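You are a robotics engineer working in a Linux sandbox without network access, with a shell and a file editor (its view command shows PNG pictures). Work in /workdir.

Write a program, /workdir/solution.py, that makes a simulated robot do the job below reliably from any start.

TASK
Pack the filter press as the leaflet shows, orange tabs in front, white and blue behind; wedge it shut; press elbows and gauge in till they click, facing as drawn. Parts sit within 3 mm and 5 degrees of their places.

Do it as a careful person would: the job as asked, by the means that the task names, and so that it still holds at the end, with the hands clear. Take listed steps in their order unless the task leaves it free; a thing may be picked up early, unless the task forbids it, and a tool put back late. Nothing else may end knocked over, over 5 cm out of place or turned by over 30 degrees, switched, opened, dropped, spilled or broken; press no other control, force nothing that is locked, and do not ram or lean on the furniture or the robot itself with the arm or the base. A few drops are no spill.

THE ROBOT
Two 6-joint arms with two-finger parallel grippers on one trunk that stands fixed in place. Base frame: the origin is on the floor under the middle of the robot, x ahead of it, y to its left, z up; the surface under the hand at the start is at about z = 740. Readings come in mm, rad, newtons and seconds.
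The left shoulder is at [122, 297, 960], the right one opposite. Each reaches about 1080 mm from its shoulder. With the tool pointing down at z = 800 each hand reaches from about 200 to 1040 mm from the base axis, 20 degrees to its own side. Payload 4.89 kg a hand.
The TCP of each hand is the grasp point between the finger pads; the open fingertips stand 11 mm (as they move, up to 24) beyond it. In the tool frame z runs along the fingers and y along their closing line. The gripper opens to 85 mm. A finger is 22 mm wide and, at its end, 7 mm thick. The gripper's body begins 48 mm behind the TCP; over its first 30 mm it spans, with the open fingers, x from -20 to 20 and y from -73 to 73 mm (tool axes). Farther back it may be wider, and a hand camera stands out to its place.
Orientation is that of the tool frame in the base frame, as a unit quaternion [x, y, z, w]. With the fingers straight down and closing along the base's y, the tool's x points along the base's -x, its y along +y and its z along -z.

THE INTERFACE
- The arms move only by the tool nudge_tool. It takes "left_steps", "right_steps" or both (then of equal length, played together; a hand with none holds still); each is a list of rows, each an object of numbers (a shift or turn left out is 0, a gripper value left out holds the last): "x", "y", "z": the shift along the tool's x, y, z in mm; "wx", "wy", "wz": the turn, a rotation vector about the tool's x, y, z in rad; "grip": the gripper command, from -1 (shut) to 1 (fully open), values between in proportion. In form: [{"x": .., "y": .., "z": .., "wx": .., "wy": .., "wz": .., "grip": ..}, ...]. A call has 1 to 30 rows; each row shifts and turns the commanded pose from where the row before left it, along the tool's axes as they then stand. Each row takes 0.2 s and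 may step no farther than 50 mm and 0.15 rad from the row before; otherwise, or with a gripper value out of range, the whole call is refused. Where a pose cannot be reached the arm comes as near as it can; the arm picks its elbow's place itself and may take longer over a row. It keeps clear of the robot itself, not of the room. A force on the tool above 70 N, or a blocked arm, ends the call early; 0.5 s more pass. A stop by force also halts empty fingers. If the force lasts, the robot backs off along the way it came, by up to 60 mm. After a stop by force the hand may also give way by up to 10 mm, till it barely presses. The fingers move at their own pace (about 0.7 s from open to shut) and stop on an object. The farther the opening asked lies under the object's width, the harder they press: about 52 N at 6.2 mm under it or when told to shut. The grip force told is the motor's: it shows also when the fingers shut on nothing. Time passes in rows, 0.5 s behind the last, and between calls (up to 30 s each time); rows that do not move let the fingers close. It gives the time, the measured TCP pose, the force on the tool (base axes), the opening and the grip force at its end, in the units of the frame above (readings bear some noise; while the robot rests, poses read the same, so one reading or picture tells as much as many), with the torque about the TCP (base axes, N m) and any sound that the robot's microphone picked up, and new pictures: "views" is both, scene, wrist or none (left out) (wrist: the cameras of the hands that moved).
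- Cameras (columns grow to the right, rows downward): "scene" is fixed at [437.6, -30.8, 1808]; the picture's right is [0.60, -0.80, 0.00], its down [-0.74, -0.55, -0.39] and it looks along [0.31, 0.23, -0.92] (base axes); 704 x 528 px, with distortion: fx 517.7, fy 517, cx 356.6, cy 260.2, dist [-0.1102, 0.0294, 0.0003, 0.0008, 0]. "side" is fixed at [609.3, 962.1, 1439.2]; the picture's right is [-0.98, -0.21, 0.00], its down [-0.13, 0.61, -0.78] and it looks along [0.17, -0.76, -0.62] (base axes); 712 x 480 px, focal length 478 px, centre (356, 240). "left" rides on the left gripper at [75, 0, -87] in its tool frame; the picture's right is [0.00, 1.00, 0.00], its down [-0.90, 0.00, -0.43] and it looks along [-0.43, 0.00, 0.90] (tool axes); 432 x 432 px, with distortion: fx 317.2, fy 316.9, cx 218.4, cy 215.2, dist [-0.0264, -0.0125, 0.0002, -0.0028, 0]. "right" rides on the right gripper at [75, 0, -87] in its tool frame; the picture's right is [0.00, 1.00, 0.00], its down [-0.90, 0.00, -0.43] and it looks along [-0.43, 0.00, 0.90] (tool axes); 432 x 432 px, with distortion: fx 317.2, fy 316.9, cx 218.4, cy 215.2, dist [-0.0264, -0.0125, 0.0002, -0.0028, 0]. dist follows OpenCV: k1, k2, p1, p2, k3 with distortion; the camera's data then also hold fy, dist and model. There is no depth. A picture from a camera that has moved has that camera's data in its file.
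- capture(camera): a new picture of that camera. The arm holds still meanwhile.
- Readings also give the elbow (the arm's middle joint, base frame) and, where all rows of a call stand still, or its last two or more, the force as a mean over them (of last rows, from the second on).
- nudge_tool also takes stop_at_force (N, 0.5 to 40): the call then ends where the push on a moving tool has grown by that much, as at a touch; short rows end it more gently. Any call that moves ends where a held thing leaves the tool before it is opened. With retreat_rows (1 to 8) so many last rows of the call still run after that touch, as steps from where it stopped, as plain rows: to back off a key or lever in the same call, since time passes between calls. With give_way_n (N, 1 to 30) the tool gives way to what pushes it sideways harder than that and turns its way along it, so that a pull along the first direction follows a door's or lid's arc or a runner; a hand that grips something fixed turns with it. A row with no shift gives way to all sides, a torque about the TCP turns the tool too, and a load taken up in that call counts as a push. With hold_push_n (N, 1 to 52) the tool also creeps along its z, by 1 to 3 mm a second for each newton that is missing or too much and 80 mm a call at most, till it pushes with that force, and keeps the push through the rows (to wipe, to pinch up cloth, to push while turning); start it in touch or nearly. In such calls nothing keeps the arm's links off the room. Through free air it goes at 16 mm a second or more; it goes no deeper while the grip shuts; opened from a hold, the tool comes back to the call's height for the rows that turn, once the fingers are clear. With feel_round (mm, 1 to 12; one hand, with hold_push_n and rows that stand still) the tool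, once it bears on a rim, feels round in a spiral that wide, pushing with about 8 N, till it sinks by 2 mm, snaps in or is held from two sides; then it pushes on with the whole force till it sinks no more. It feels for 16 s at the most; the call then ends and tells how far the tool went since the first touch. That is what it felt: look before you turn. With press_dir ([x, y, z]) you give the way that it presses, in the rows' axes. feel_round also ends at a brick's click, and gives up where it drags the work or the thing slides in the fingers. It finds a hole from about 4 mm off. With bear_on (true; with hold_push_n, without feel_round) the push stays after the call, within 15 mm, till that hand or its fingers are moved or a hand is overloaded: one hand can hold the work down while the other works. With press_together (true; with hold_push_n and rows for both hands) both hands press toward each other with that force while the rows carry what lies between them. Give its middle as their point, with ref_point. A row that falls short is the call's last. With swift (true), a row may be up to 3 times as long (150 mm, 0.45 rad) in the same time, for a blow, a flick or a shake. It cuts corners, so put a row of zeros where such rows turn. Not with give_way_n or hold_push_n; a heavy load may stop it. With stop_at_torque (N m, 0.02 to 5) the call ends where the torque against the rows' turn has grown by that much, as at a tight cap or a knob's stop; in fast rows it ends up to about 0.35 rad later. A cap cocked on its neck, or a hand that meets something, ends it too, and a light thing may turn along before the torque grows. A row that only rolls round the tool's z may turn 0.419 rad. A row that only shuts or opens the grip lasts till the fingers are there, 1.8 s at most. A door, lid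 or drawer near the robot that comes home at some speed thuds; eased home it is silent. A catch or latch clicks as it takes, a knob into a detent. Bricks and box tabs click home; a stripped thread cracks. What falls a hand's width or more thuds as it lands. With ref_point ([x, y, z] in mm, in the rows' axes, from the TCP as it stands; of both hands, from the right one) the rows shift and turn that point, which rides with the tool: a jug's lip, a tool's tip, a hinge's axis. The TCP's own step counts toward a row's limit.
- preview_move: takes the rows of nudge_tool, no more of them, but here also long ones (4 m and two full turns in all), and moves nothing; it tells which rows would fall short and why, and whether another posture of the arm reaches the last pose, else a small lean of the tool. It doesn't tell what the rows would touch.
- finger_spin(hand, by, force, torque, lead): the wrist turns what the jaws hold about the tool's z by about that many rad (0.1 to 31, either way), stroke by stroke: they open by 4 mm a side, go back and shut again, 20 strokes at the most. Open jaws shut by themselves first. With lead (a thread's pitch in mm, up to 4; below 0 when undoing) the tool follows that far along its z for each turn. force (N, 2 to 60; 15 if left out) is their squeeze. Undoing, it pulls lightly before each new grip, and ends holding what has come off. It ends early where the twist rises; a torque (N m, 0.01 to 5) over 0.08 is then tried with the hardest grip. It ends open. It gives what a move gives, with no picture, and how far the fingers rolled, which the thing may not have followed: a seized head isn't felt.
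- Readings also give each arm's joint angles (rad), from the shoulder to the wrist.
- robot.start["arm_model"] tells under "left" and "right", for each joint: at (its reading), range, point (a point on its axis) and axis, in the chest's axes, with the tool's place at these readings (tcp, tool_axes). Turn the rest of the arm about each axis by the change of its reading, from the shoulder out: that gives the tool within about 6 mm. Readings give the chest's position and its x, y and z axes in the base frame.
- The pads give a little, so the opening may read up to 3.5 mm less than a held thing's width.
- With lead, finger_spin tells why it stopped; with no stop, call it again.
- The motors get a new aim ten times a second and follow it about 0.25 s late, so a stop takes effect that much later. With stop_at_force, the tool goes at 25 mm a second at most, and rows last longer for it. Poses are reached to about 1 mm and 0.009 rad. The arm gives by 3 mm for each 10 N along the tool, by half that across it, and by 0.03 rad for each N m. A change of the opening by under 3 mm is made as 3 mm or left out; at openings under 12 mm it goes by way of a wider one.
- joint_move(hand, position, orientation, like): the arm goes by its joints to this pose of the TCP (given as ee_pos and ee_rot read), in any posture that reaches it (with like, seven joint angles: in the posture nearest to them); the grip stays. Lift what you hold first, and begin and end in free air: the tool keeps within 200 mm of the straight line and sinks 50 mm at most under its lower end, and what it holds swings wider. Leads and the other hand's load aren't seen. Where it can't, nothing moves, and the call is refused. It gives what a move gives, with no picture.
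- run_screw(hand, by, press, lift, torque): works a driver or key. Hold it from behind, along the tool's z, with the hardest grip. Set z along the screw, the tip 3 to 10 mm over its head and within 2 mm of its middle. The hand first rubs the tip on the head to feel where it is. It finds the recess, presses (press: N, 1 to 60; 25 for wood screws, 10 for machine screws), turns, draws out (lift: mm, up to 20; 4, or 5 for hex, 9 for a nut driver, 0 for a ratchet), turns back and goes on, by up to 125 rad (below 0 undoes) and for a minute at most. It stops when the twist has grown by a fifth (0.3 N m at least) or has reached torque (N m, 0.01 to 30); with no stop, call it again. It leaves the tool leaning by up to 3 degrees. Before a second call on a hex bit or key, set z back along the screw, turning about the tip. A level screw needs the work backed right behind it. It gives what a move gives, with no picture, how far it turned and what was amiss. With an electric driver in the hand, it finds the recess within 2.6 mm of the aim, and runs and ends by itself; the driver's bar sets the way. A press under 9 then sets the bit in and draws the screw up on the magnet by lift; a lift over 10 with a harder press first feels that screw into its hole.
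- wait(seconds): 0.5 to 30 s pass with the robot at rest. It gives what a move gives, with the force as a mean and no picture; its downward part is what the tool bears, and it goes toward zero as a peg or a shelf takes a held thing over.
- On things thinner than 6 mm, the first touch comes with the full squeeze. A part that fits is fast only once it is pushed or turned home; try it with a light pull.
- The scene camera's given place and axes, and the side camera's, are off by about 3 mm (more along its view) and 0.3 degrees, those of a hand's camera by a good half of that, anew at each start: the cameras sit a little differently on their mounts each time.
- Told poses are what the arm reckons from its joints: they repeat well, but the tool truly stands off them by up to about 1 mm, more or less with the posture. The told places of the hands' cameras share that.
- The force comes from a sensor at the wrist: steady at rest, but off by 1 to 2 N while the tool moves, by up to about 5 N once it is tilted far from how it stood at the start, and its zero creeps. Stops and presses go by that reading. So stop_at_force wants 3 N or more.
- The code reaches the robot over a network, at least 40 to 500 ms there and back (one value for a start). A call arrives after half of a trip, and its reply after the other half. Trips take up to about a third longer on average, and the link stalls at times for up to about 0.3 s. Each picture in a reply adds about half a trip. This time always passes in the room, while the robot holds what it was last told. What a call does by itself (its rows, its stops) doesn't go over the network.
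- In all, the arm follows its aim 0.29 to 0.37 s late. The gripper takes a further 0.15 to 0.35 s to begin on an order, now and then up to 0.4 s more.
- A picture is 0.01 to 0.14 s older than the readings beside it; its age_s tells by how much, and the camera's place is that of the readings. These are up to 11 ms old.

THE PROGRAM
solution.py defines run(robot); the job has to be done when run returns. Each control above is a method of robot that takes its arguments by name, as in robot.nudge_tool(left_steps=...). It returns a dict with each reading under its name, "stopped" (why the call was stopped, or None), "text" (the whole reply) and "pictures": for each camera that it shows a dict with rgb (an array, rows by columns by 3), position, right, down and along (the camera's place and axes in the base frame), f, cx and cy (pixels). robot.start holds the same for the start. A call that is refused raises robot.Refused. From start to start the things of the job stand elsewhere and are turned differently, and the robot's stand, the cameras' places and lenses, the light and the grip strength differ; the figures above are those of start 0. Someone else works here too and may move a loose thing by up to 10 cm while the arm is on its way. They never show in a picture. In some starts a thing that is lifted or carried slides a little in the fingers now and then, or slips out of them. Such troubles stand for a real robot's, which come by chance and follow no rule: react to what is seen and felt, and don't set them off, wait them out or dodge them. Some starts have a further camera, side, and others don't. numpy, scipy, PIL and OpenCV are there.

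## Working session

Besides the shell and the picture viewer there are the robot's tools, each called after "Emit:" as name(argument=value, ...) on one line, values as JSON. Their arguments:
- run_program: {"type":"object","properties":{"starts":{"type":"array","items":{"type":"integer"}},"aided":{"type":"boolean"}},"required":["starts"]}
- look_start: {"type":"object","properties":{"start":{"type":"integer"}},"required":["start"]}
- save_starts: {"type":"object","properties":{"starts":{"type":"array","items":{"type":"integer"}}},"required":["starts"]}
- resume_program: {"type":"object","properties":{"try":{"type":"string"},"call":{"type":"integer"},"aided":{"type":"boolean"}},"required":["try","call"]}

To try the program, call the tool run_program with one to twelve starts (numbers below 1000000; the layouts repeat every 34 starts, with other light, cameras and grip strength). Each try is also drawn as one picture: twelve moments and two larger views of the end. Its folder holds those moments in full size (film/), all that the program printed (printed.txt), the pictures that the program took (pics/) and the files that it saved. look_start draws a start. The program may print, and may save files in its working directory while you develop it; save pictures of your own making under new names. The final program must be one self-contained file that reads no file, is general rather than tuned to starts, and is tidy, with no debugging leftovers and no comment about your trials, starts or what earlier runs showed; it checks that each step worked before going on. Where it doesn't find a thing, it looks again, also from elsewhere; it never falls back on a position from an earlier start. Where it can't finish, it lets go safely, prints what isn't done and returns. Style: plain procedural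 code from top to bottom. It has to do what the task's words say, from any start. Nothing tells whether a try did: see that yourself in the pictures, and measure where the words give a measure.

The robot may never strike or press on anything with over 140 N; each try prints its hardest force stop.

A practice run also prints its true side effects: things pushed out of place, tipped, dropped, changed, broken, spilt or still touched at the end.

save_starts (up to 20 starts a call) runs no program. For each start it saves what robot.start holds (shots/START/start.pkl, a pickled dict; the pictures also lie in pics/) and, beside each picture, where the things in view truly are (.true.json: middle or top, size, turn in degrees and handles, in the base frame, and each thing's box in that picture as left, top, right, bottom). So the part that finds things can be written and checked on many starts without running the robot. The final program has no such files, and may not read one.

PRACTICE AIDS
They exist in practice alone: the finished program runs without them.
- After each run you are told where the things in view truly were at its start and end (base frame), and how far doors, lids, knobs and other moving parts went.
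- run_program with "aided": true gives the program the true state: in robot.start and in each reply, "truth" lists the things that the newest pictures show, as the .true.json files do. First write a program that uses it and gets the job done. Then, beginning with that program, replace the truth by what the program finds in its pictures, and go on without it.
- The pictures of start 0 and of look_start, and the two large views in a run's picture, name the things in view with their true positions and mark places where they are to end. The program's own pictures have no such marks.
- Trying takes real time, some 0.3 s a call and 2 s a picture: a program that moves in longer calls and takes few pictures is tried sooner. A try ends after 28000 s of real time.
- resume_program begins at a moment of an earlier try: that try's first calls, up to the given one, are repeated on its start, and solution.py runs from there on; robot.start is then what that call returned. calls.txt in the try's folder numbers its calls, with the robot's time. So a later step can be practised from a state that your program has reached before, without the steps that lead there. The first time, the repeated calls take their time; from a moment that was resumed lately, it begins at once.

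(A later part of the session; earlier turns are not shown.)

```bash
cd /workdir && cat src/p3_motion.py
```

```text
# ---------------------------------------------------------------- arms

def read_arm(start, hand):
    """The six turning joints of an arm and its tool in the base frame, as they stand at the start."""
    model = start["arm_model"][hand]
    chest = pointing(start["chest axes"][2], start["chest axes"][1], start["chest position"])
    real = norm(model["axis"], axis=1) > 0.5
    return dict(at=np.array(model["at"])[real], limits=np.array(model["range"])[real],
                axes=unit(np.array(model["axis"])[real] @ chest[:3, :3].T), points=carry(chest, model["point"])[real],
                tool=chest @ pointing(model["tool_axes"][2], model["tool_axes"][1], model["tcp"]))


def angle_about(axis, a, b):
    return np.arctan2((np.cross(a, b) * axis).sum(-1), (a * b).sum(-1) - (a * axis).sum(-1) * (b * axis).sum(-1))


def spun(axis, angles):
    return Rotation.from_rotvec(np.outer(angles, axis))


def solve_arm(hand, poses):
    """For poses of the tool: the joint angles, whether the arm gets there, and the middles of its joints."""
    arm = state["arms"][hand]
    axes, points = arm["axes"], arm["points"]
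    side = axes[1]
    motion = np.asarray(poses) @ inv(arm["tool"])
    home = points[5] + axes[5] * ((points[4] - points[5]) @ axes[5])
    wrist = motion[:, :3, :3] @ home + motion[:, :3, 3] - points[0]
    offset = (home - points[0]) @ side
    radial = np.sqrt(np.maximum((wrist[:, :2] ** 2).sum(1) - offset ** 2, 0))
    outward = unit((home - points[0] - offset * side) * (1, 1, 0))
    pan = angle_about(axes[0], np.outer(radial, outward) + offset * side, wrist)
    back = spun(axes[0], -pan)
    last = back.apply(motion[:, :3, :3] @ axes[5])
    link = unit(np.cross(side, last)) * np.sign(np.cross(side, axes[5]) @ axes[4])
    corner = back.apply(wrist) + points[0] - link * ((home - points[4]) @ axes[4])
    upper, fore, span = (v - np.multiply.outer(v @ side, side) for v in
                         (points[2] - points[1], points[4] - points[2], corner - points[1]))
    cosine = ((span ** 2).sum(1) - upper @ upper - fore @ fore) / (2 * norm(upper) * norm(fore))
    bend = np.arccos(cosine.clip(-1, 1)) - angle_about(side, upper, fore)
    lift = angle_about(side, upper + spun(side, bend).apply(fore), span)
    pitch = angle_about(side, axes[4], link)
    joints = arm["at"] + np.column_stack([
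        pan, lift, bend * np.sign(axes[2] @ side), (pitch - lift - bend) * np.sign(axes[3] @ side),
        angle_about(link, spun(side, pitch).apply(axes[5]), last),
        angle_about(last, link, back.apply(motion[:, :3, :3] @ axes[4]))])
    centre = arm["limits"].mean(1)
    joints = (joints - centre + np.pi) % (2 * np.pi) - np.pi + centre
    reached = (abs(joints - centre) < np.ptp(arm["limits"], axis=1) / 2 - 0.06).all(1)
    reached &= (cosine < np.cos(0.3)) & (radial > 230) & (abs(last @ side) < 0.95)
    elbow = points[1] + spun(side, lift).apply(points[2] - points[1])
    forearm = corner + side * ((points[3] - points[4]) @ side)
    middles = [points[1] + 0 * elbow, points[1] + spun(side, lift).apply(upper), elbow, forearm, corner]
    middles = [back.inv().apply(spot - points[0]) for spot in middles] + [wrist]
    return joints, reached, np.stack(middles, 1) + points[0]


def arm_balls(middles):
    """Balls of ARM_RADIUS that cover the arm's links."""
    shares = [(0, 1, 0.4), (0, 1, 0.7), (0, 1, 1), *((2, 3, share) for share in np.linspace(0, 1, 6)),
              (3, 4, 0.5), (3, 4, 1), (4, 5, 1)]
    return np.stack([middles[:, a] * (1 - share) + middles[:, b] * share for a, b, share in shares], 1)


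def gaps(points, radii, things):
    """How far each ball stays from the things and the table; more than 20 is not told."""
    result = np.minimum(points[:, 2] - state["table"] - radii, 20)
    low, high = (points - radii[:, None]).min(0), (points + radii[:, None]).max(0)
    for thing in things:
        shape, doubt = thing["shape"], thing.get("doubt", 0)
        centre = middle(thing)
        if norm(centre - centre.clip(low, high)) < norm(shape["high"] - shape["low"]) / 2 + doubt + 20:
            local = carry(inv(thing["pose"]), points)
            near = np.flatnonzero(np.maximum(shape["low"] - local, local - shape["high"]).max(1) < radii + doubt + 20)
            if len(near):
                result[near] = np.minimum(result[near], depth(shape, local[near]) - radii[near] - doubt)
    return result


def clearance(hand, poses, width, things, load=None, other_arm=None):
    """For each pose of the tool: how far hand, arm and load stay from the things; far below 0 out of reach."""
    poses = np.asarray(poses)
    _, reached, middles = solve_arm(hand, poses)
    if not reached.all():
        return np.where(reached, 20.0, -999.0)
    local = gripper(None, width)["shape"]["hull"]
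    radii = np.clip(-0.08 * local[:, 2], 0, 8)
    if load is not None:
        local, radii = np.vstack([local, load]), np.r_[radii, np.zeros(len(load))]
    balls = arm_balls(middles)
    points = np.concatenate([local @ poses[:, :3, :3].transpose(0, 2, 1) + poses[:, None, :3, 3], balls], 1)
    radii = np.tile(np.r_[radii, np.full(balls.shape[1], ARM_RADIUS)], len(poses))
    points = points.reshape(-1, 3)
    result = gaps(points, radii, things)
    if other_arm is not None:
        theirs = arm_balls(solve_arm(OTHER[hand], [other_arm])[2])[0]
        result = np.minimum(result, cdist(points, theirs).min(1) - radii - ARM_RADIUS)
    return result.reshape(len(poses), -1).min(1)


def free_leg(hand, start, goal):
    """Poses on the straight line from start to goal, turning as the joints would, so that none runs out."""
    arm = state["arms"][hand]
    ends = solve_arm(hand, [start, goal])[0] - arm["at"]

    def sample(count):
        shares = np.linspace(0, 1, count + 1)
        turned = Rotation.identity()
        for axis, (first, last) in zip(arm["axes"], ends.T):
            turned = turned * spun(axis, first + (last - first) * shares)
        poses = np.tile(start, (count + 1, 1, 1))
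        poses[:, :3, :3] = turned.as_matrix() @ arm["tool"][:3, :3]
        poses[:, :3, 3] += np.outer(shares, (goal - start)[:3, 3])
        return poses

    rough = sample(12)
    most = np.degrees(norm(rotation_vector(inv(rough[:-1]) @ rough[1:]), axis=1).max())
    return [*sample(int(max(apart(start, goal)[0] / 21, 12 * most / 3.8)) + 1)[1:-1], goal]


def surroundings(hand):
    """What a hand has to keep clear of now."""
    held = [state["held"][hand][0]] if state["held"][hand] else []
    return others(*held) + [gripper(state["tool"][OTHER[hand]], state["width"][OTHER[hand]])]


def route(hand, goal, width):
    """A free way for the tool from where it is to the goal, or None."""
    start, things = state["aim"][hand], surroundings(hand)
    load = state["held"][hand] and carry(state["held"][hand][1], state["held"][hand][0]["shape"]["hull"])
    base = state["arms"][hand]["points"][0]

    def room(poses):
        return np.minimum.reduce([clearance(hand, poses, opening, things, load, state["tool"][OTHER[hand]])
                                  for opening in {width, state["width"][hand]}])

    def raised(pose, height, inward):
        return shift(unit((base - pose[:3, 3]) * (1, 1, 0)) * inward + Z * max(0, height - pose[2, 3])) @ pose

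    at_start, at_goal = room([start])[0], room([goal])[0]
    if at_goal < 0:
        return None
    ways = [[]] + [[raised(start, state["table"] + height, inward * a), raised(goal, state["table"] + height, inward * b)]
                   for inward in (0, 70, 160) for height in (200, 270, 340, 420)
                   for a, b in ([(1, 1), (0, 1), (1, 0)] if inward else [(0, 0)])]
    upright = shift(unit((goal[:3, 3] + start[:3, 3]) / 2 * (1, 1, 0)) * 560 + Z * (state["table"] + 330))
    ways += [[way[0], upright @ turn(Z, yaw) @ turn(Y, 180), way[1]] for way in ways[1:11] for yaw in (0, 90, -90)]
    for stops in ways:
        if stops and not solve_arm(hand, stops)[1].all():
            continue
        stops = [start, *stops, goal]
        path = np.array([pose for a, b in zip(stops, stops[1:]) for pose in free_leg(hand, a, b)])
        joints, reached, _ = solve_arm(hand, path)
        reached[:2] |= at_start < -900
        if not reached.all() or abs(np.diff(joints, axis=0)).max(initial=0) > 0.45:
            continue
        margin = np.minimum.reduce([np.full(len(path), 10.0), *(
            at_end - 2 + 0.1 * norm(path[:, :3, 3] - end[:3, 3], axis=1) for at_end, end in ((at_start, start), (at_goal, goal)))])
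        if (room(path) >= margin).all():
            return list(path[(len(path) - 1) % 2::2])
    return None


# ---------------------------------------------------------------- moving

def note(reply):
    """Take in the readings of a reply."""
    state["reply"] = reply
    for hand in HANDS:
        tool = shift(reply[hand + "_ee_pos"])
        tool[:3, :3] = Rotation.from_quat(reply[hand + "_ee_rot"]).as_matrix()
        state["tool"][hand], state["width"][hand] = tool, round(reply[hand + "_width"])
        if state["held"][hand]:
            part, in_hand = state["held"][hand]
            part["pose"] = tool @ in_hand
    return reply


def hold(hand, part):
    state["held"][hand] = part, inv(state["tool"][hand]) @ part["pose"]


def holder(part):
    return next((hand for hand in HANDS if state["held"][hand] and state["held"][hand][0] is part), None)


def lose(hand, why):
    part = state["held"][hand][0]
    state["held"][hand], part["last"], part["pose"] = None, middle(part), None
    raise Trouble(f"the {part['kind']} {why}")


def send(hand, path, width=None, **options):
    """Move the tool through the poses. Returns why it stopped, or None."""
    rows = []
    for before, pose in zip([state["aim"][hand], *path], path):
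        step = inv(before) @ pose
        rows.append(dict(zip(("x", "y", "z", "wx", "wy", "wz"), map(float, [*step[:3, 3], *rotation_vector(step)]))))
    if width is not None:
        rows[0]["grip"] = float(np.clip(width / 42.5 - 1, -1, 1))
    for first in range(0, len(rows), 30):
        try:
            reply = note(state["robot"].nudge_tool(**{hand + "_steps": rows[first:first + 30]}, **options))
        except state["robot"].Refused as refusal:
            raise Trouble(f"a move was refused: {refusal}")
        state["clicks"] += "snap" in reply["text"] or "click" in reply["text"]
        aim = path[min(first + 30, len(rows)) - 1]
        distance, degrees = apart(aim, state["tool"][hand])
        loaded = norm(reply[hand + "_ft_force"]) > 5
        short = distance > (25 if loaded else 3.5) or degrees > (8 if loaded else 2)
        state["aim"][hand] = state["tool"][hand] if reply["stopped"] or short or "hold_push_n" in options else aim
        if state["held"][hand] and ("left the tool" in (reply["stopped"] or "") or state["width"][hand] < 5):
            lose(hand, "slipped out of the fingers")
        if reply["stopped"] or (short and (distance > 12 or degrees > 6) and "hold_push_n" not in options):
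            return reply["stopped"] or "the arm fell short"
    return None


def set_width(hand, width):
    send(hand, [state["aim"][hand]], width)


def slide(hand, goal, force=None, length=20.0):
    """Go straight to the goal, with a force at most. Returns why it stopped, or None."""
    if force:
        return send(hand, steps(state["aim"][hand], goal, min(length, 5), 3), stop_at_force=force)
    return send(hand, steps(state["aim"][hand], goal, length) + [goal])


def travel(hand, goal, width=None):
    """Go to the goal through free air; the other arm makes room if it has to."""
    opening = state["width"][hand] if width is None else width
    for _ in range(3):
        path = route(hand, goal, opening)
        if path is None and not state["parked"][OTHER[hand]] and not state["held"][OTHER[hand]]:
            park(OTHER[hand])
            path = route(hand, goal, opening)
        if path is None:
            raise NoWay(f"there is no free way for the {hand} hand")
        state["parked"][hand] = False
        stopped = send(hand, path + [goal, goal], width)
        if stopped and stopped != "the arm fell short":
            state["unsure"] = True
            raise Trouble(f"the {hand} arm was stopped: {stopped}")
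        if apart(state["aim"][hand], goal)[0] < 0.1:
            return
    raise Trouble(f"the {hand} hand does not get to its place")


def park(hand):
    """Put an arm high up at its own side, out of the other's way and out of the scene camera's sight."""
    if state["parked"][hand]:
        return
    side = 1 if hand == "left" else -1
    state["parked"][hand] = True
    base = state["arms"][hand]["points"][0] * (1, 1, 0)
    options = [shift(base + Z * (state["table"] + 370)) @ turn(Z, side * swing) @ shift((reach, 0, 0)) @ turn(Z, yaw) @ turn(Y, 180)
               for swing, reach in ((50, 340), (25, 350), (0, 380)) for yaw in (0, 90, -90)]
    joints, reached, _ = solve_arm(hand, [state["aim"][hand], *options])
    costs = abs(joints[1:, 5] - joints[0, 5]) + 4 * (np.arange(len(options)) // 3)
    for index in np.argsort(costs):
        if reached[1 + index] and route(hand, options[index], state["width"][hand]):
            try:
                travel(hand, options[index])
            finally:
                state["parked"][hand] = apart(state["aim"][hand], options[index])[0] < 20
            return
    state["parked"][hand] = False
    raise Trouble(f"the {hand} arm cannot be parked")
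```

```bash
cd /workdir && cat src/p4_looking.py
```

```text
# ---------------------------------------------------------------- looking

CELL = 5.0
CELLS = np.stack(np.meshgrid(np.arange(-200, 1500, CELL), np.arange(-1400, 1400, CELL), [0.0]), -1)[:, :, 0]
# What betrays a thing from afar: colour, height and size of its blot, and how far its middle may be from that.
BLOTS = {"stand": ("green", 60, 60, 160), "full frame rack": ("orange", 90, 50, 80),
         "full plate rack": ("blue", 90, 60, 90), "leaflet": ("white", 130, 70, 160), "bar": ("grey", 17, 18, 90),
         "red elbow": ("red", 10, 8, 20), "blue elbow": ("blue", 10, 8, 20), "gauge": ("black", 16, 12, 26)}
BLOTS.update({kind: (colour, 14, 22, 48) for kind, (colour, _, _) in PLATES.items()})
STANDING = (10, 10, 0.5, 0.1, 0.1, 5)
LYING = (10, 10, 0.5, 2, 2, 10)
HANGING = (5, 3, 1, 1, 3, 3)
ROUGH, SURE = 0.36, 0.55


def calibrate(hand, shot):
    """Find how the hand's camera truly sits, from the edges of the open finger pads."""
    view = make_view(shot, np.ones(3), slack=0.01)
    view["pose"] = inv(state["tool"][hand]) @ view["pose"]
    results = []
    for offset in grid(4, 2, (X, Y, Z)):
        pads = new_thing("pad edges", shift(offset))
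        fit([pads], [view], (3, 3, 3, 0.01, 0.01, 0.01), view["pose"], (5, 4, 3, 2, 1.5))
        results.append((edge_share([pads], [view]), inv(pads["pose"]) @ view["pose"]))
    score, mount = max(results, key=lambda entry: entry[0])
    if score > state["lens"][hand]["score"]:
        state["lens"][hand] = dict(view, score=score, pose=mount, mend=inv(view["pose"]) @ mount)


def photograph(camera):
    shot = state["robot"].capture(camera=camera)["pictures"][camera]
    gains = state["gains"].setdefault(camera, [])
    gain = wood_gain(shot["rgb"])
    if gain is not None:
        gains.append(gain)
    view = make_view(shot, np.median(gains, axis=0) if gains else np.ones(3),
                     [gripper(state["tool"][hand], state["width"][hand]) for hand in HANDS], 0.4 if camera in HANDS else 2)
    if camera in HANDS:
        if state["width"][camera] >= 85 and state["lens"][camera]["score"] < 0.95:
            calibrate(camera, shot)
        view["pose"] = view["pose"] @ state["lens"][camera]["mend"]
    return view


def look(points, distance, group=(), hands=HANDS, unlike=()):
    """Take a picture with a free hand, from where it sees most of the points and unlike the views given."""
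    target, options = (points.min(0) + points.max(0)) / 2, []
    points = points[::len(points) // 60 + 1]
    for hand in hands:
        if state["held"][hand]:
            continue
        lens = state["lens"][hand]
        aim = carry(lens["pose"], distance * unit(np.array([0, -0.2, 1])))
        sideways = np.cross(unit((target - state["arms"][hand]["points"][0]) * (1, 1, 0)), Z)
        tools = [turn(sideways, lean) @ turn(Z, yaw) @ turn(Y, 180) for lean in (0, 18, 36, 50, -18) for yaw in range(0, 360, 30)]
        tools = [shift(target - carry(tool, aim)) @ tool for tool in tools]
        joints, reached, _ = solve_arm(hand, [state["aim"][hand], *tools])
        for index in np.flatnonzero(reached[1:]):
            tool = tools[index]
            view = dict(lens, pose=tool @ lens["pose"], hands=[gripper(tool, 85)])
            ray = unit(target - view["pose"][:3, 3])
            cost = 1 + ray[2] - 2 * in_sight(view, points, list(group)).mean() + 0.02 * abs(joints[1 + index] - joints[0]).sum()
            cost += sum(4 * max(0, ray @ unit(target - other["pose"][:3, 3]) - 0.75) for other in unlike)
            options.append((cost, hand, tool))
    for _, hand, tool in sorted(options, key=lambda option: option[0]):
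        if clearance(hand, [tool], 85, others())[0] > 12:
            try:
                travel(hand, tool, 85)
            except NoWay:
                continue
            return photograph(hand)
    raise NoWay("no camera gets a close view")


def top_points(group):
    skin, _ = gather(group, "skin", "skin_colour")
    return skin[skin[:, 1, 2] > 0.5, 0]


def map_table(view):
    """Which cells belong to the table: the convex hull of the largest wooden patch."""
    wood = colour_at(view, project(view, CELLS + Z * state["table"]), CHANNELS.index("wood")) > 0.5
    patches = cv2.morphologyEx(wood.astype(np.uint8), cv2.MORPH_OPEN, np.ones((5, 5), np.uint8))
    count, labels, sizes, _ = cv2.connectedComponentsWithStats(cv2.dilate(patches, np.ones((9, 9), np.uint8)))
    if count < 2:
        return None
    largest = patches * (labels == 1 + sizes[1:, cv2.CC_STAT_AREA].argmax())
    return cv2.fillConvexPoly(np.zeros_like(patches), cv2.convexHull(cv2.findNonZero(largest)), 1) > 0


def blots(view, kind, count=3):
    """The likeliest spots on the table for a thing, by its colour where no other thing explains that."""
    colour, height, size, _ = BLOTS[kind]
    points = CELLS + Z * (state["table"] + height)
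    match = colour_at(view, project(view, points), CHANNELS.index(colour)) * state["top"]
    match[match < 0.2] = 0
    match[match > 0] *= ~hidden(view["pose"][:3, 3], points[match > 0], others() + view["hands"], 2 + 2 * view["slack"])
    density = cv2.GaussianBlur(match, (0, 0), size / CELL)
    if size < 25:
        density -= cv2.GaussianBlur(match, (0, 0), 2.5 * size / CELL)
    spots = []
    while len(spots) < count and density.max() > 0.04:
        spots.append(CELLS.reshape(-1, 3)[density.argmax()] + Z * state["table"])
        density[norm((CELLS - spots[-1])[..., :2], axis=2) < 3 * size] = 0
    return spots


def rests(kind):
    """The poses in which a thing may rest on the table, with its middle over the origin."""
    if kind in PLATES:
        poses = [shift(Z * PLATES[kind][1] / 2) @ turn(Y, 90 * side) for side in (1, -1)]
    elif kind.endswith("elbow"):
        poses = [shift(Z * 8.4) @ turn(X, 90 * side) @ turn(Z, 8.5 * side) for side in (1, -1)]
    elif kind == "gauge":
        poses = [shift(Z * 8.6) @ turn(X, 90 * side) for side in (1, -1)]
    else:
        poses = [np.eye(4)]
    return [shift(-carry(pose, shape_of(kind)["middle"]) * (1, 1, 0)) @ pose for pose in poses]


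def seek(thing, views, spot, reach):
    """Find a thing that rests near a spot on the table, however it is turned. Returns the agreement."""
    small = reach < 60
    yaws = range(0, 180 if thing["kind"].endswith(("rack", "bar")) else 360, 15 if small else 6)
    thing["pose"] = np.eye(4)
    poses = [shift(spot) @ turn(Z, yaw) @ rest for rest in rests(thing["kind"]) for yaw in yaws]
    if thing["kind"] == "leaflet":
        poses = [pose for pose in poses if pose[:2, 1] @ unit(spot[:2]) > 0.5]
    return hunt([thing], views, poses, grid(reach, reach / (8 if small else 13)), LYING if small else STANDING, tries=5)


def overviews():
    """Views of the table: of the fixed cameras first, then of the hands, beginning where those saw nothing."""
    want = np.ones(CELLS.shape[:2], np.float32)
    for camera in ("scene", "side"):
        if camera in state["robot"].start["pictures"]:
            for hand in HANDS:
                park(hand)
            view = photograph(camera)
            if state["top"] is None:
                state["top"] = map_table(view)
                if state["top"] is None:
                    raise Trouble("the table is not found")
            yield view
            if camera == "scene":
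                want[state["top"]] -= 0.9 * in_sight(view, CELLS[state["top"]] + Z * (state["table"] + 8), [])
    want *= state["top"] & (np.minimum(*(norm((CELLS - arm["points"][0])[..., :2], axis=2) for arm in state["arms"].values())) < 1050)
    for thing in others():
        local = carry(inv(thing["pose"]), CELLS + Z * state["table"])[..., :2]
        want[((local > thing["shape"]["low"][:2] - 10) & (local < thing["shape"]["high"][:2] + 10)).all(2)] *= 0.1
    for _ in range(10):
        spot = CELLS.reshape(-1, 3)[cv2.GaussianBlur(want, (0, 0), 70 / CELL).argmax()]
        distance = norm(CELLS - spot, axis=2)
        near = (distance < 170) & (want >= 0.5 * want[distance < 170].max())
        want[distance < 70] *= 0.2
        try:
            view = look(CELLS[near] + Z * (state["table"] + 8), 400)
        except NoWay:
            want[near] = 0
            continue
        yield view
        want[want > 0] *= 1 - 0.97 * in_sight(view, CELLS[want > 0] + Z * (state["table"] + 8), [])


def spot_in(view, thing):
    """The poses in which a view shows a thing well enough, best first."""
    found = []
    for spot in blots(view, thing["kind"]):
        found.append((seek(thing, [view], spot, BLOTS[thing["kind"]][3]), thing["pose"]))
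        thing["pose"] = None
        if found[-1][0] > SURE + 0.15:
            break
    return [pose for score, pose in sorted(found, key=lambda entry: -entry[0]) if score > ROUGH]


def with_riders(thing):
    """A stand or rack and all that sits in it."""
    return [thing] + [rider for rider in others(thing) if rider.get("on") is thing]


def track(group, views, freedom, reach, axes=None, swings=(0,)):
    """Correct the pose of things that are about where they are thought to be. Returns the agreement."""
    poses = [thing["pose"] for thing in group]
    axes = shift(middle(group[0])) if axes is None else axes
    fit(group, views, freedom, axes)
    score, fitted = agreement(group, views), [thing["pose"] for thing in group]
    if score < 0.8:
        for thing, pose in zip(group, poses):
            thing["pose"] = pose
        motions = [axes @ turn(Z, swing) @ inv(axes) for swing in swings]
        wide = hunt(group, views, motions, grid(reach, reach / 5, axes[:3, :2].T), freedom, axes, tries=2)
        if wide > score + 0.04:
            return wide
        for thing, pose in zip(group, fitted):
            thing["pose"] = pose
    return score


def hanging_axes(plate):
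    return plate["pose"] @ shift((0, 0, 90))


def track_plate(plate, views):
    """Correct the pose of a hanging plate and see which side its tab is on."""
    results, before = [], plate["pose"]
    for yaw in (0, 180) if PLATES[plate["kind"]][2] else (0,):
        plate["pose"] = before @ turn(Z, yaw)
        results.append((track([plate], views, HANGING, 10, hanging_axes(plate)) - yaw / 9000, plate["pose"]))
    score, plate["pose"] = max(results, key=lambda entry: entry[0])
    return score


def unpack_rack(rack, views):
    """Tell the plates of a full rack apart, and how they hang."""
    kind = rack["kind"][5:]
    poses = [rack["pose"] @ shift((x, 0, 0)) for x in rack_slots(kind)]
    lug = [(x, y, 95) for x in (-3, 0, 3) for y in range(-48, 49, 4)]
    match = [{name: sum(colour_at(view, project(view, carry(pose, lug)), CHANNELS.index(PLATES[name][0])).mean()
                        for view in views) for name in RACKS[kind]} for pose in poses]
    order = max(set(itertools.permutations(RACKS[kind])), key=lambda names: sum(map(dict.get, match, names)))
    plates = [dict(new_thing(name, pose), on=rack) for name, pose in zip(order, poses)]
    rack.update(kind=kind, shape=shape_of(kind))
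    world.extend(plates)
    for plate in plates * 2:
        track_plate(plate, views)
    usual = sum(plate["pose"][:3, 0] for plate in plates if PLATES[plate["kind"]][2])
    for plate in plates:
        if not PLATES[plate["kind"]][2] and plate["pose"][:3, 0] @ usual < 0:
            plate["pose"] = plate["pose"] @ turn(Z, 180)


def inspect(thing):
    """Look at a roughly found thing from close by and correct its pose. Returns whether it is truly there."""
    group, kind = with_riders(thing), thing["kind"]
    size = norm(thing["shape"]["high"] - thing["shape"]["low"])
    if kind == "leaflet":
        return True
    views = [look(top_points(group), 175 + 0.38 * size, group)]
    if size < 170:
        score = seek(thing, views, middle(thing) * (1, 1, 0) + Z * state["table"], 24)
    else:
        swings = (0, -4, 4) + (180,) * (kind == "stand")
        score = hunt(group, views, [turn(Z, swing, middle(thing)) for swing in swings], grid(20, 4), STANDING, tries=2)
    if score < SURE - 0.1:
        return False
    if kind != "bar":
        views.append(look(top_points(group), 175 + 0.38 * size, group, unlike=views))
        fit(group, views, LYING if size < 170 else (10, 10, 4, 0.1, 0.1, 5))
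    if agreement(group, views) < SURE:
        return False
    if kind == "stand":
        state["table"] = thing["pose"][2, 3]
    if kind.startswith("full"):
        unpack_rack(thing, views)
    thing["doubt"] = 0
    return True


def find(things, first_views=()):
    """Look for things all over the table, until they are all found or no view is left."""
    for view in itertools.chain(first_views, overviews()):
        guesses = []
        for thing in things:
            if thing["pose"] is None:
                guesses.append((thing, spot_in(view, thing)))
                thing.update(pose=next(iter(guesses[-1][1]), None), doubt=15, on=None)
        for thing, poses in guesses:
            for thing["pose"] in poses:
                try:
                    if inspect(thing):
                        break
                except NoWay as trouble:
                    print(f"no close look at the {thing['kind']}: {trouble}")
            else:
                thing["pose"] = None
        if all(thing["pose"] is not None for thing in things):
            return


def refresh(view):
    """Check the stand, the racks and the bar in a close view. Returns whether they are where they were."""
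    for thing in others():
        if thing["kind"] in ("stand", "bar", *RACKS):
            group = with_riders(thing)
            if in_sight(view, top_points(group), group).mean() > 0.15:
                poses = [member["pose"] for member in group]
                if track(group, [view], (3, 3, 0.3, 0.05, 0.05, 1), 10, swings=(0, -3, 3)) < SURE - 0.1:
                    for member, pose in zip(group, poses):
                        member["pose"] = pose
                    thing["moved"] = True
    return not any(thing.get("moved") for thing in world)
```

```bash
cd /workdir && cat src/p5_planning.py src/p9_main.py tmp/dev_survey.py
```

```text
# ---------------------------------------------------------------- planning

BACK = shift((0, 0, -65))


def grip_sites(kind):
    """Where a part can be taken: point, closing line, way in, width, tilts, depths, side steps, cost, fit to seat it."""
    tilts = range(-45, 46, 15)
    if kind in PLATES:
        return [((0, PLATES[kind][2], 107), Y, -Z, 18, range(-90, 91, 10), (8, 5, 2), (0, 4, 8), 0, True),
                *(((0, 0, 55), Y, side * X, 70, tilts, (5, 2), (0,), 0.5, False) for side in (1, -1))]
    rolled = [turn(Z, roll + side)[:3, :3] for roll in (0, 8.5, -8.5, 20, -20) for side in (0, 180)]
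    sites = [((0, 0, 3), roll @ X, roll @ Y, 17, tilts, (6.5, 4.5, 3), (0, 3, 6), 0, False) for roll in rolled]
    if kind == "gauge":
        rims = [turn(Y, swing)[:3, :3] @ roll for swing in (0, 30, -30, 55, -55) for roll in rolled[:2]]
        return sites + [((0, 0, 35), Y, -Z, 16.4, tilts, (6, 0), (0,), 0, True),
                        *(((0, 0, 35), rim @ X, rim @ Y, 43.4, tilts, (6, 3), (0, 5), 1, False) for rim in rims)]
    return sites + [((0, 0, 20), Y, -Z, 16.8, tilts, (8, 6, 4), (0,), 0, True),
                    *(((0, 0, 9), Z, roll @ Y, 35.3, tilts, (6, 3), (0, 5), 1, False) for roll in rolled[:6])]


@functools.cache
def grasps_of(kind):
    """All ways to hold a part: the tool's pose in the part's frame, with width, opening and cost."""
    shape, grasps = shape_of(kind), []
    for point, closing, inward, width, tilts, depths, asides, cost, seats in grip_sites(kind):
        fingers = gripper(None, width + 4)["shape"]["hull"]
        fingers = fingers[fingers[:, 2] > -65]
        for tilt, deep, aside in itertools.product(tilts, depths, {side * step for step in asides for side in (1, -1)}):
            pose = pointing(inward, closing, point) @ turn(Y, tilt) @ shift((aside, 0, deep - fingertip(width)))
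            if depth(shape, carry(pose, fingers)).min() > 0.8:
                price = cost + 0.25 * (depths[0] - deep) + 0.07 * abs(aside)
                grasps += [dict(pose=pose @ turn(Z, flip), width=width, opening=min(85, width + spare), seats=seats,
                                cost=price + (13 - spare) * 0.15) for flip in (0, 180) for spare in (13, 7)]
    return grasps


def rise_of(kind, pose):
    """How far a part is lifted from this pose, and from how high it is let down to it."""
    return 110 if kind in PLATES and abs(pose[2, 2]) > 0.5 else 45


def reachable(hand, kind, pose, grasps):
    """Those grasps that a hand reaches with the part in this pose, each with its cost there."""
    tools = pose @ np.array([grasp["pose"] for grasp in grasps])
    lean = np.degrees(np.arccos(np.clip(-tools[:, 2, 2], -1, 1)))
    tips = np.array([[(x, y * (grasp["width"] / 2 + 7), fingertip(grasp["width"]), 1) for x in (-8, 8) for y in (-1, 1)]
                     for grasp in grasps])
    keep = np.flatnonzero((lean < 62) & ((tips * tools[:, None, 2]).sum(2).min(1) > state["table"] + 1))
    if len(keep) == 0:
        return []
    tools = tools[keep]
    joints, reached, _ = zip(*(solve_arm(hand, poses) for poses in (tools, tools @ BACK, shift(Z * rise_of(kind, pose)) @ tools)))
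    stretch = np.clip(0.7 - np.min(joints, axis=0)[:, 2], 0, 1) + np.clip(abs(joints[0][:, 5]) - 2.6, 0, 1)
    costs = (lean[keep] / 28) ** 2 + 2 * stretch + 0.08 * abs(joints[0][:, 5])
    return [(grasps[i]["cost"] + cost, grasps[i]) for i, cost, fine in zip(keep, costs, np.all(reached, axis=0)) if fine]


def has_room(hand, part, pose, grasp, slack=1.0):
    """Whether the hand can come, close, lift, lower, open and leave with the part in this pose."""
    tool, things = pose @ grasp["pose"], others(part)
    lifted = [shift(Z * share * rise_of(part["kind"], pose)) @ tool for share in (0, 0.3, 1)]
    backed = [tool @ shift(BACK[:3, 3] * share) for share in (0, 0.25, 0.6, 1)]
    return (clearance(hand, backed, grasp["opening"], things).min() > slack
            and clearance(hand, lifted, grasp["width"], things).min() > slack)


def seating_grasps(hand, part, goal):
    """The best few grasps with which a hand can seat a part."""
    options = reachable(hand, part["kind"], goal, [grasp for grasp in grasps_of(part["kind"]) if grasp["seats"]])
    options = (option for option in sorted(options, key=lambda option: option[0]) if has_room(hand, part, goal, option[1]))
    return list(itertools.islice(options, 24))


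def can_seat(hand, part, goal, grasp, slack=1.0):
    return grasp["seats"] and bool(reachable(hand, part["kind"], goal, [grasp])) and has_room(hand, part, goal, grasp, slack)


def hands_fit(giver, taker, slack=1.5):
    """Whether one hand can take a part from the other with these grasps, and the other can leave."""
    if not -0.7 < giver["pose"][:3, 2] @ taker["pose"][:3, 2] < 0.7:
        return False
    for still, moving in ((giver, taker), (taker, giver)):
        hull = gripper(None, moving["opening"])["shape"]["hull"]
        for share in (0, 0.3, 0.65):
            points = carry(inv(still["pose"]) @ moving["pose"] @ shift(BACK[:3, 3] * share), hull)
            if (depth(gripper(None, still["width"])["shape"], points) - np.clip(-0.08 * hull[:, 2], 0, 8)).min() < slack:
                return False
    return True


def free_spots(part):
    """Spots of bare table, best first: far from things and edges, near both arms."""
    bare = state["top"].copy()
    for thing in others(part):
        local = carry(inv(thing["pose"]), CELLS + Z * middle(thing)[2])
        bare &= ((local < thing["shape"]["low"]) | (local > thing["shape"]["high"])).any(2)
    room = cv2.distanceTransform(bare.astype(np.uint8), cv2.DIST_L2, 5) * CELL
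    far = np.maximum(*(norm((CELLS - arm["points"][0])[..., :2], axis=2) for arm in state["arms"].values()))
    merit = np.where(room > 35, np.minimum(room, 100) - 0.3 * np.maximum(far - 720, 0), -np.inf)
    spots = []
    while len(spots) < 14 and np.isfinite(merit.max()):
        spots.append(CELLS.reshape(-1, 3)[merit.argmax()] + Z * state["table"])
        merit[norm((CELLS - spots[-1])[..., :2], axis=2) < 70] = -np.inf
    return spots


def meeting_pose(hand, part, giver, taker):
    """A pose of the part, best over bare table, in which this hand can give it to the other; or None."""
    ours, theirs = giver["pose"][:3, 2], taker["pose"][:3, 2]
    upright = inv(pointing(-unit(ours + theirs), unit(ours - theirs), part["shape"]["middle"]))
    across = unit((state["arms"][OTHER[hand]]["points"][0] - state["arms"][hand]["points"][0]) * (1, 1, 0))
    spots = free_spots(part) + [middle(state["stand"]) * (1, 1, 0) + Z * state["table"]]
    options = [(index * 6 + abs(yaw) + abs(lean) + height / 3,
                shift(spot + Z * height) @ turn(Z, yaw) @ pointing(Z, across, (0, 0, 0)) @ turn(Y, lean) @ upright)
               for index, spot in enumerate(spots) for height in (150, 200, 260)
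               for yaw in (0, 20, -20, 40, -40) for lean in (0, 20, -20, 40, -40)]
    poses = np.array([pose for _, pose in sorted(options, key=lambda option: option[0])])
    for who, grasp in ((hand, giver), (OTHER[hand], taker)):
        for back in (np.eye(4), BACK):
            if len(poses):
                joints, reached, _ = solve_arm(who, poses @ grasp["pose"] @ back)
                poses = poses[reached & (joints[:, 2] > 0.55) & (abs(joints[:, 5]) < 2.75)]
    things, load = others(part), carry(inv(giver["pose"]), part["shape"]["hull"])
    for pose in poses[:150]:
        ours, theirs = pose @ giver["pose"], pose @ taker["pose"]
        if (clearance(hand, [ours, ours @ BACK], 40, things, load, theirs).min() > 15
                and clearance(OTHER[hand], [theirs, theirs @ BACK], 40, things, None, ours).min() > 15):
            return pose
    return None


def taking_grasp(giver, options, slack=1.5):
    """The best of the seating grasps that goes with the giver's, with its cost; or None."""
    return next((option for option in options if hands_fit(giver, option[1], slack)), None)


def picks(parts):
    """All ways to pick up one of the parts, best first."""
    options = [(cost, hand, part, grasp) for part in parts for hand in HANDS
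               for cost, grasp in reachable(hand, part["kind"], part["pose"], grasps_of(part["kind"]))]
    return sorted(options, key=lambda option: option[0])


def pick_to_seat(parts, goal):
    """Hand, part and grasp of the best pick that leads to the seat, at once or through the other hand; or None."""
    options, plans = picks(parts), []
    for cost, hand, part, grasp in options:
        if plans and cost > min(plans, key=lambda plan: plan[0])[0] - 0.1:
            break
        if grasp["seats"]:
            there = reachable(hand, part["kind"], goal, [grasp])
            if there and has_room(hand, part, part["pose"], grasp) and has_room(hand, part, goal, grasp):
                plans.append((cost + there[0][0] - grasp["cost"], hand, part, grasp))
    if not plans:
        seating = {hand: seating_grasps(OTHER[hand], parts[0], goal) for hand in HANDS}
        for cost, hand, part, grasp in options:
            if not seating[hand] or plans and cost + seating[hand][0][0] > min(plans, key=lambda plan: plan[0])[0]:
                continue
            taker = has_room(hand, part, part["pose"], grasp) and taking_grasp(grasp, seating[hand], 2.5)
            if taker and (not plans or cost + taker[0] < plans[-1][0]) and meeting_pose(hand, part, grasp, taker[1]) is not None:
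                plans.append((cost + taker[0], hand, part, grasp))
    return min(plans, key=lambda plan: plan[0])[1:] if plans else None


def any_pick(parts):
    return next((option[1:] for option in picks(parts) if has_room(option[1], option[2], option[2]["pose"], option[3])), None)


def resting_places(hand, part, grasp):
    """Poses on bare table in which the hand can put the part down, best first."""
    for spot in free_spots(part):
        poses = [shift(spot) @ turn(Z, yaw) @ rest for rest in rests(part["kind"]) for yaw in range(0, 360, 30)]
        options = [(there[0][0], pose) for pose in poses
                   for there in [reachable(hand, part["kind"], shift(Z * 2) @ pose, [grasp])] if there]
        for _, pose in sorted(options, key=lambda option: option[0])[:4]:
            hull = carry(pose, part["shape"]["hull"]) + Z * 12
            if gaps(hull, np.zeros(len(hull)), others(part)).min() > 8 and has_room(hand, part, shift(Z * 2) @ pose, grasp, 0.5):
                yield pose


# ---------------------------------------------------------------- the job

def start_up(robot):
    world.clear()
    state.update(robot=robot, table=TABLE, top=None, clicks=0, unsure=False, tool={}, width={}, gains={},
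                 held=dict.fromkeys(HANDS), parked=dict.fromkeys(HANDS, False),
                 arms={hand: read_arm(robot.start, hand) for hand in HANDS},
                 lens={hand: dict(score=-1) for hand in HANDS})
    note(robot.start)
    state["aim"] = dict(state["tool"])
    for hand in HANDS:
        calibrate(hand, robot.start["pictures"][hand])


def run(robot):
    start_up(robot)
    print([round(state['lens'][h]['score'],2) for h in HANDS])
    for h in HANDS: park(h)
    robot.capture(camera='scene')
    print(state['reply']['t'])
```

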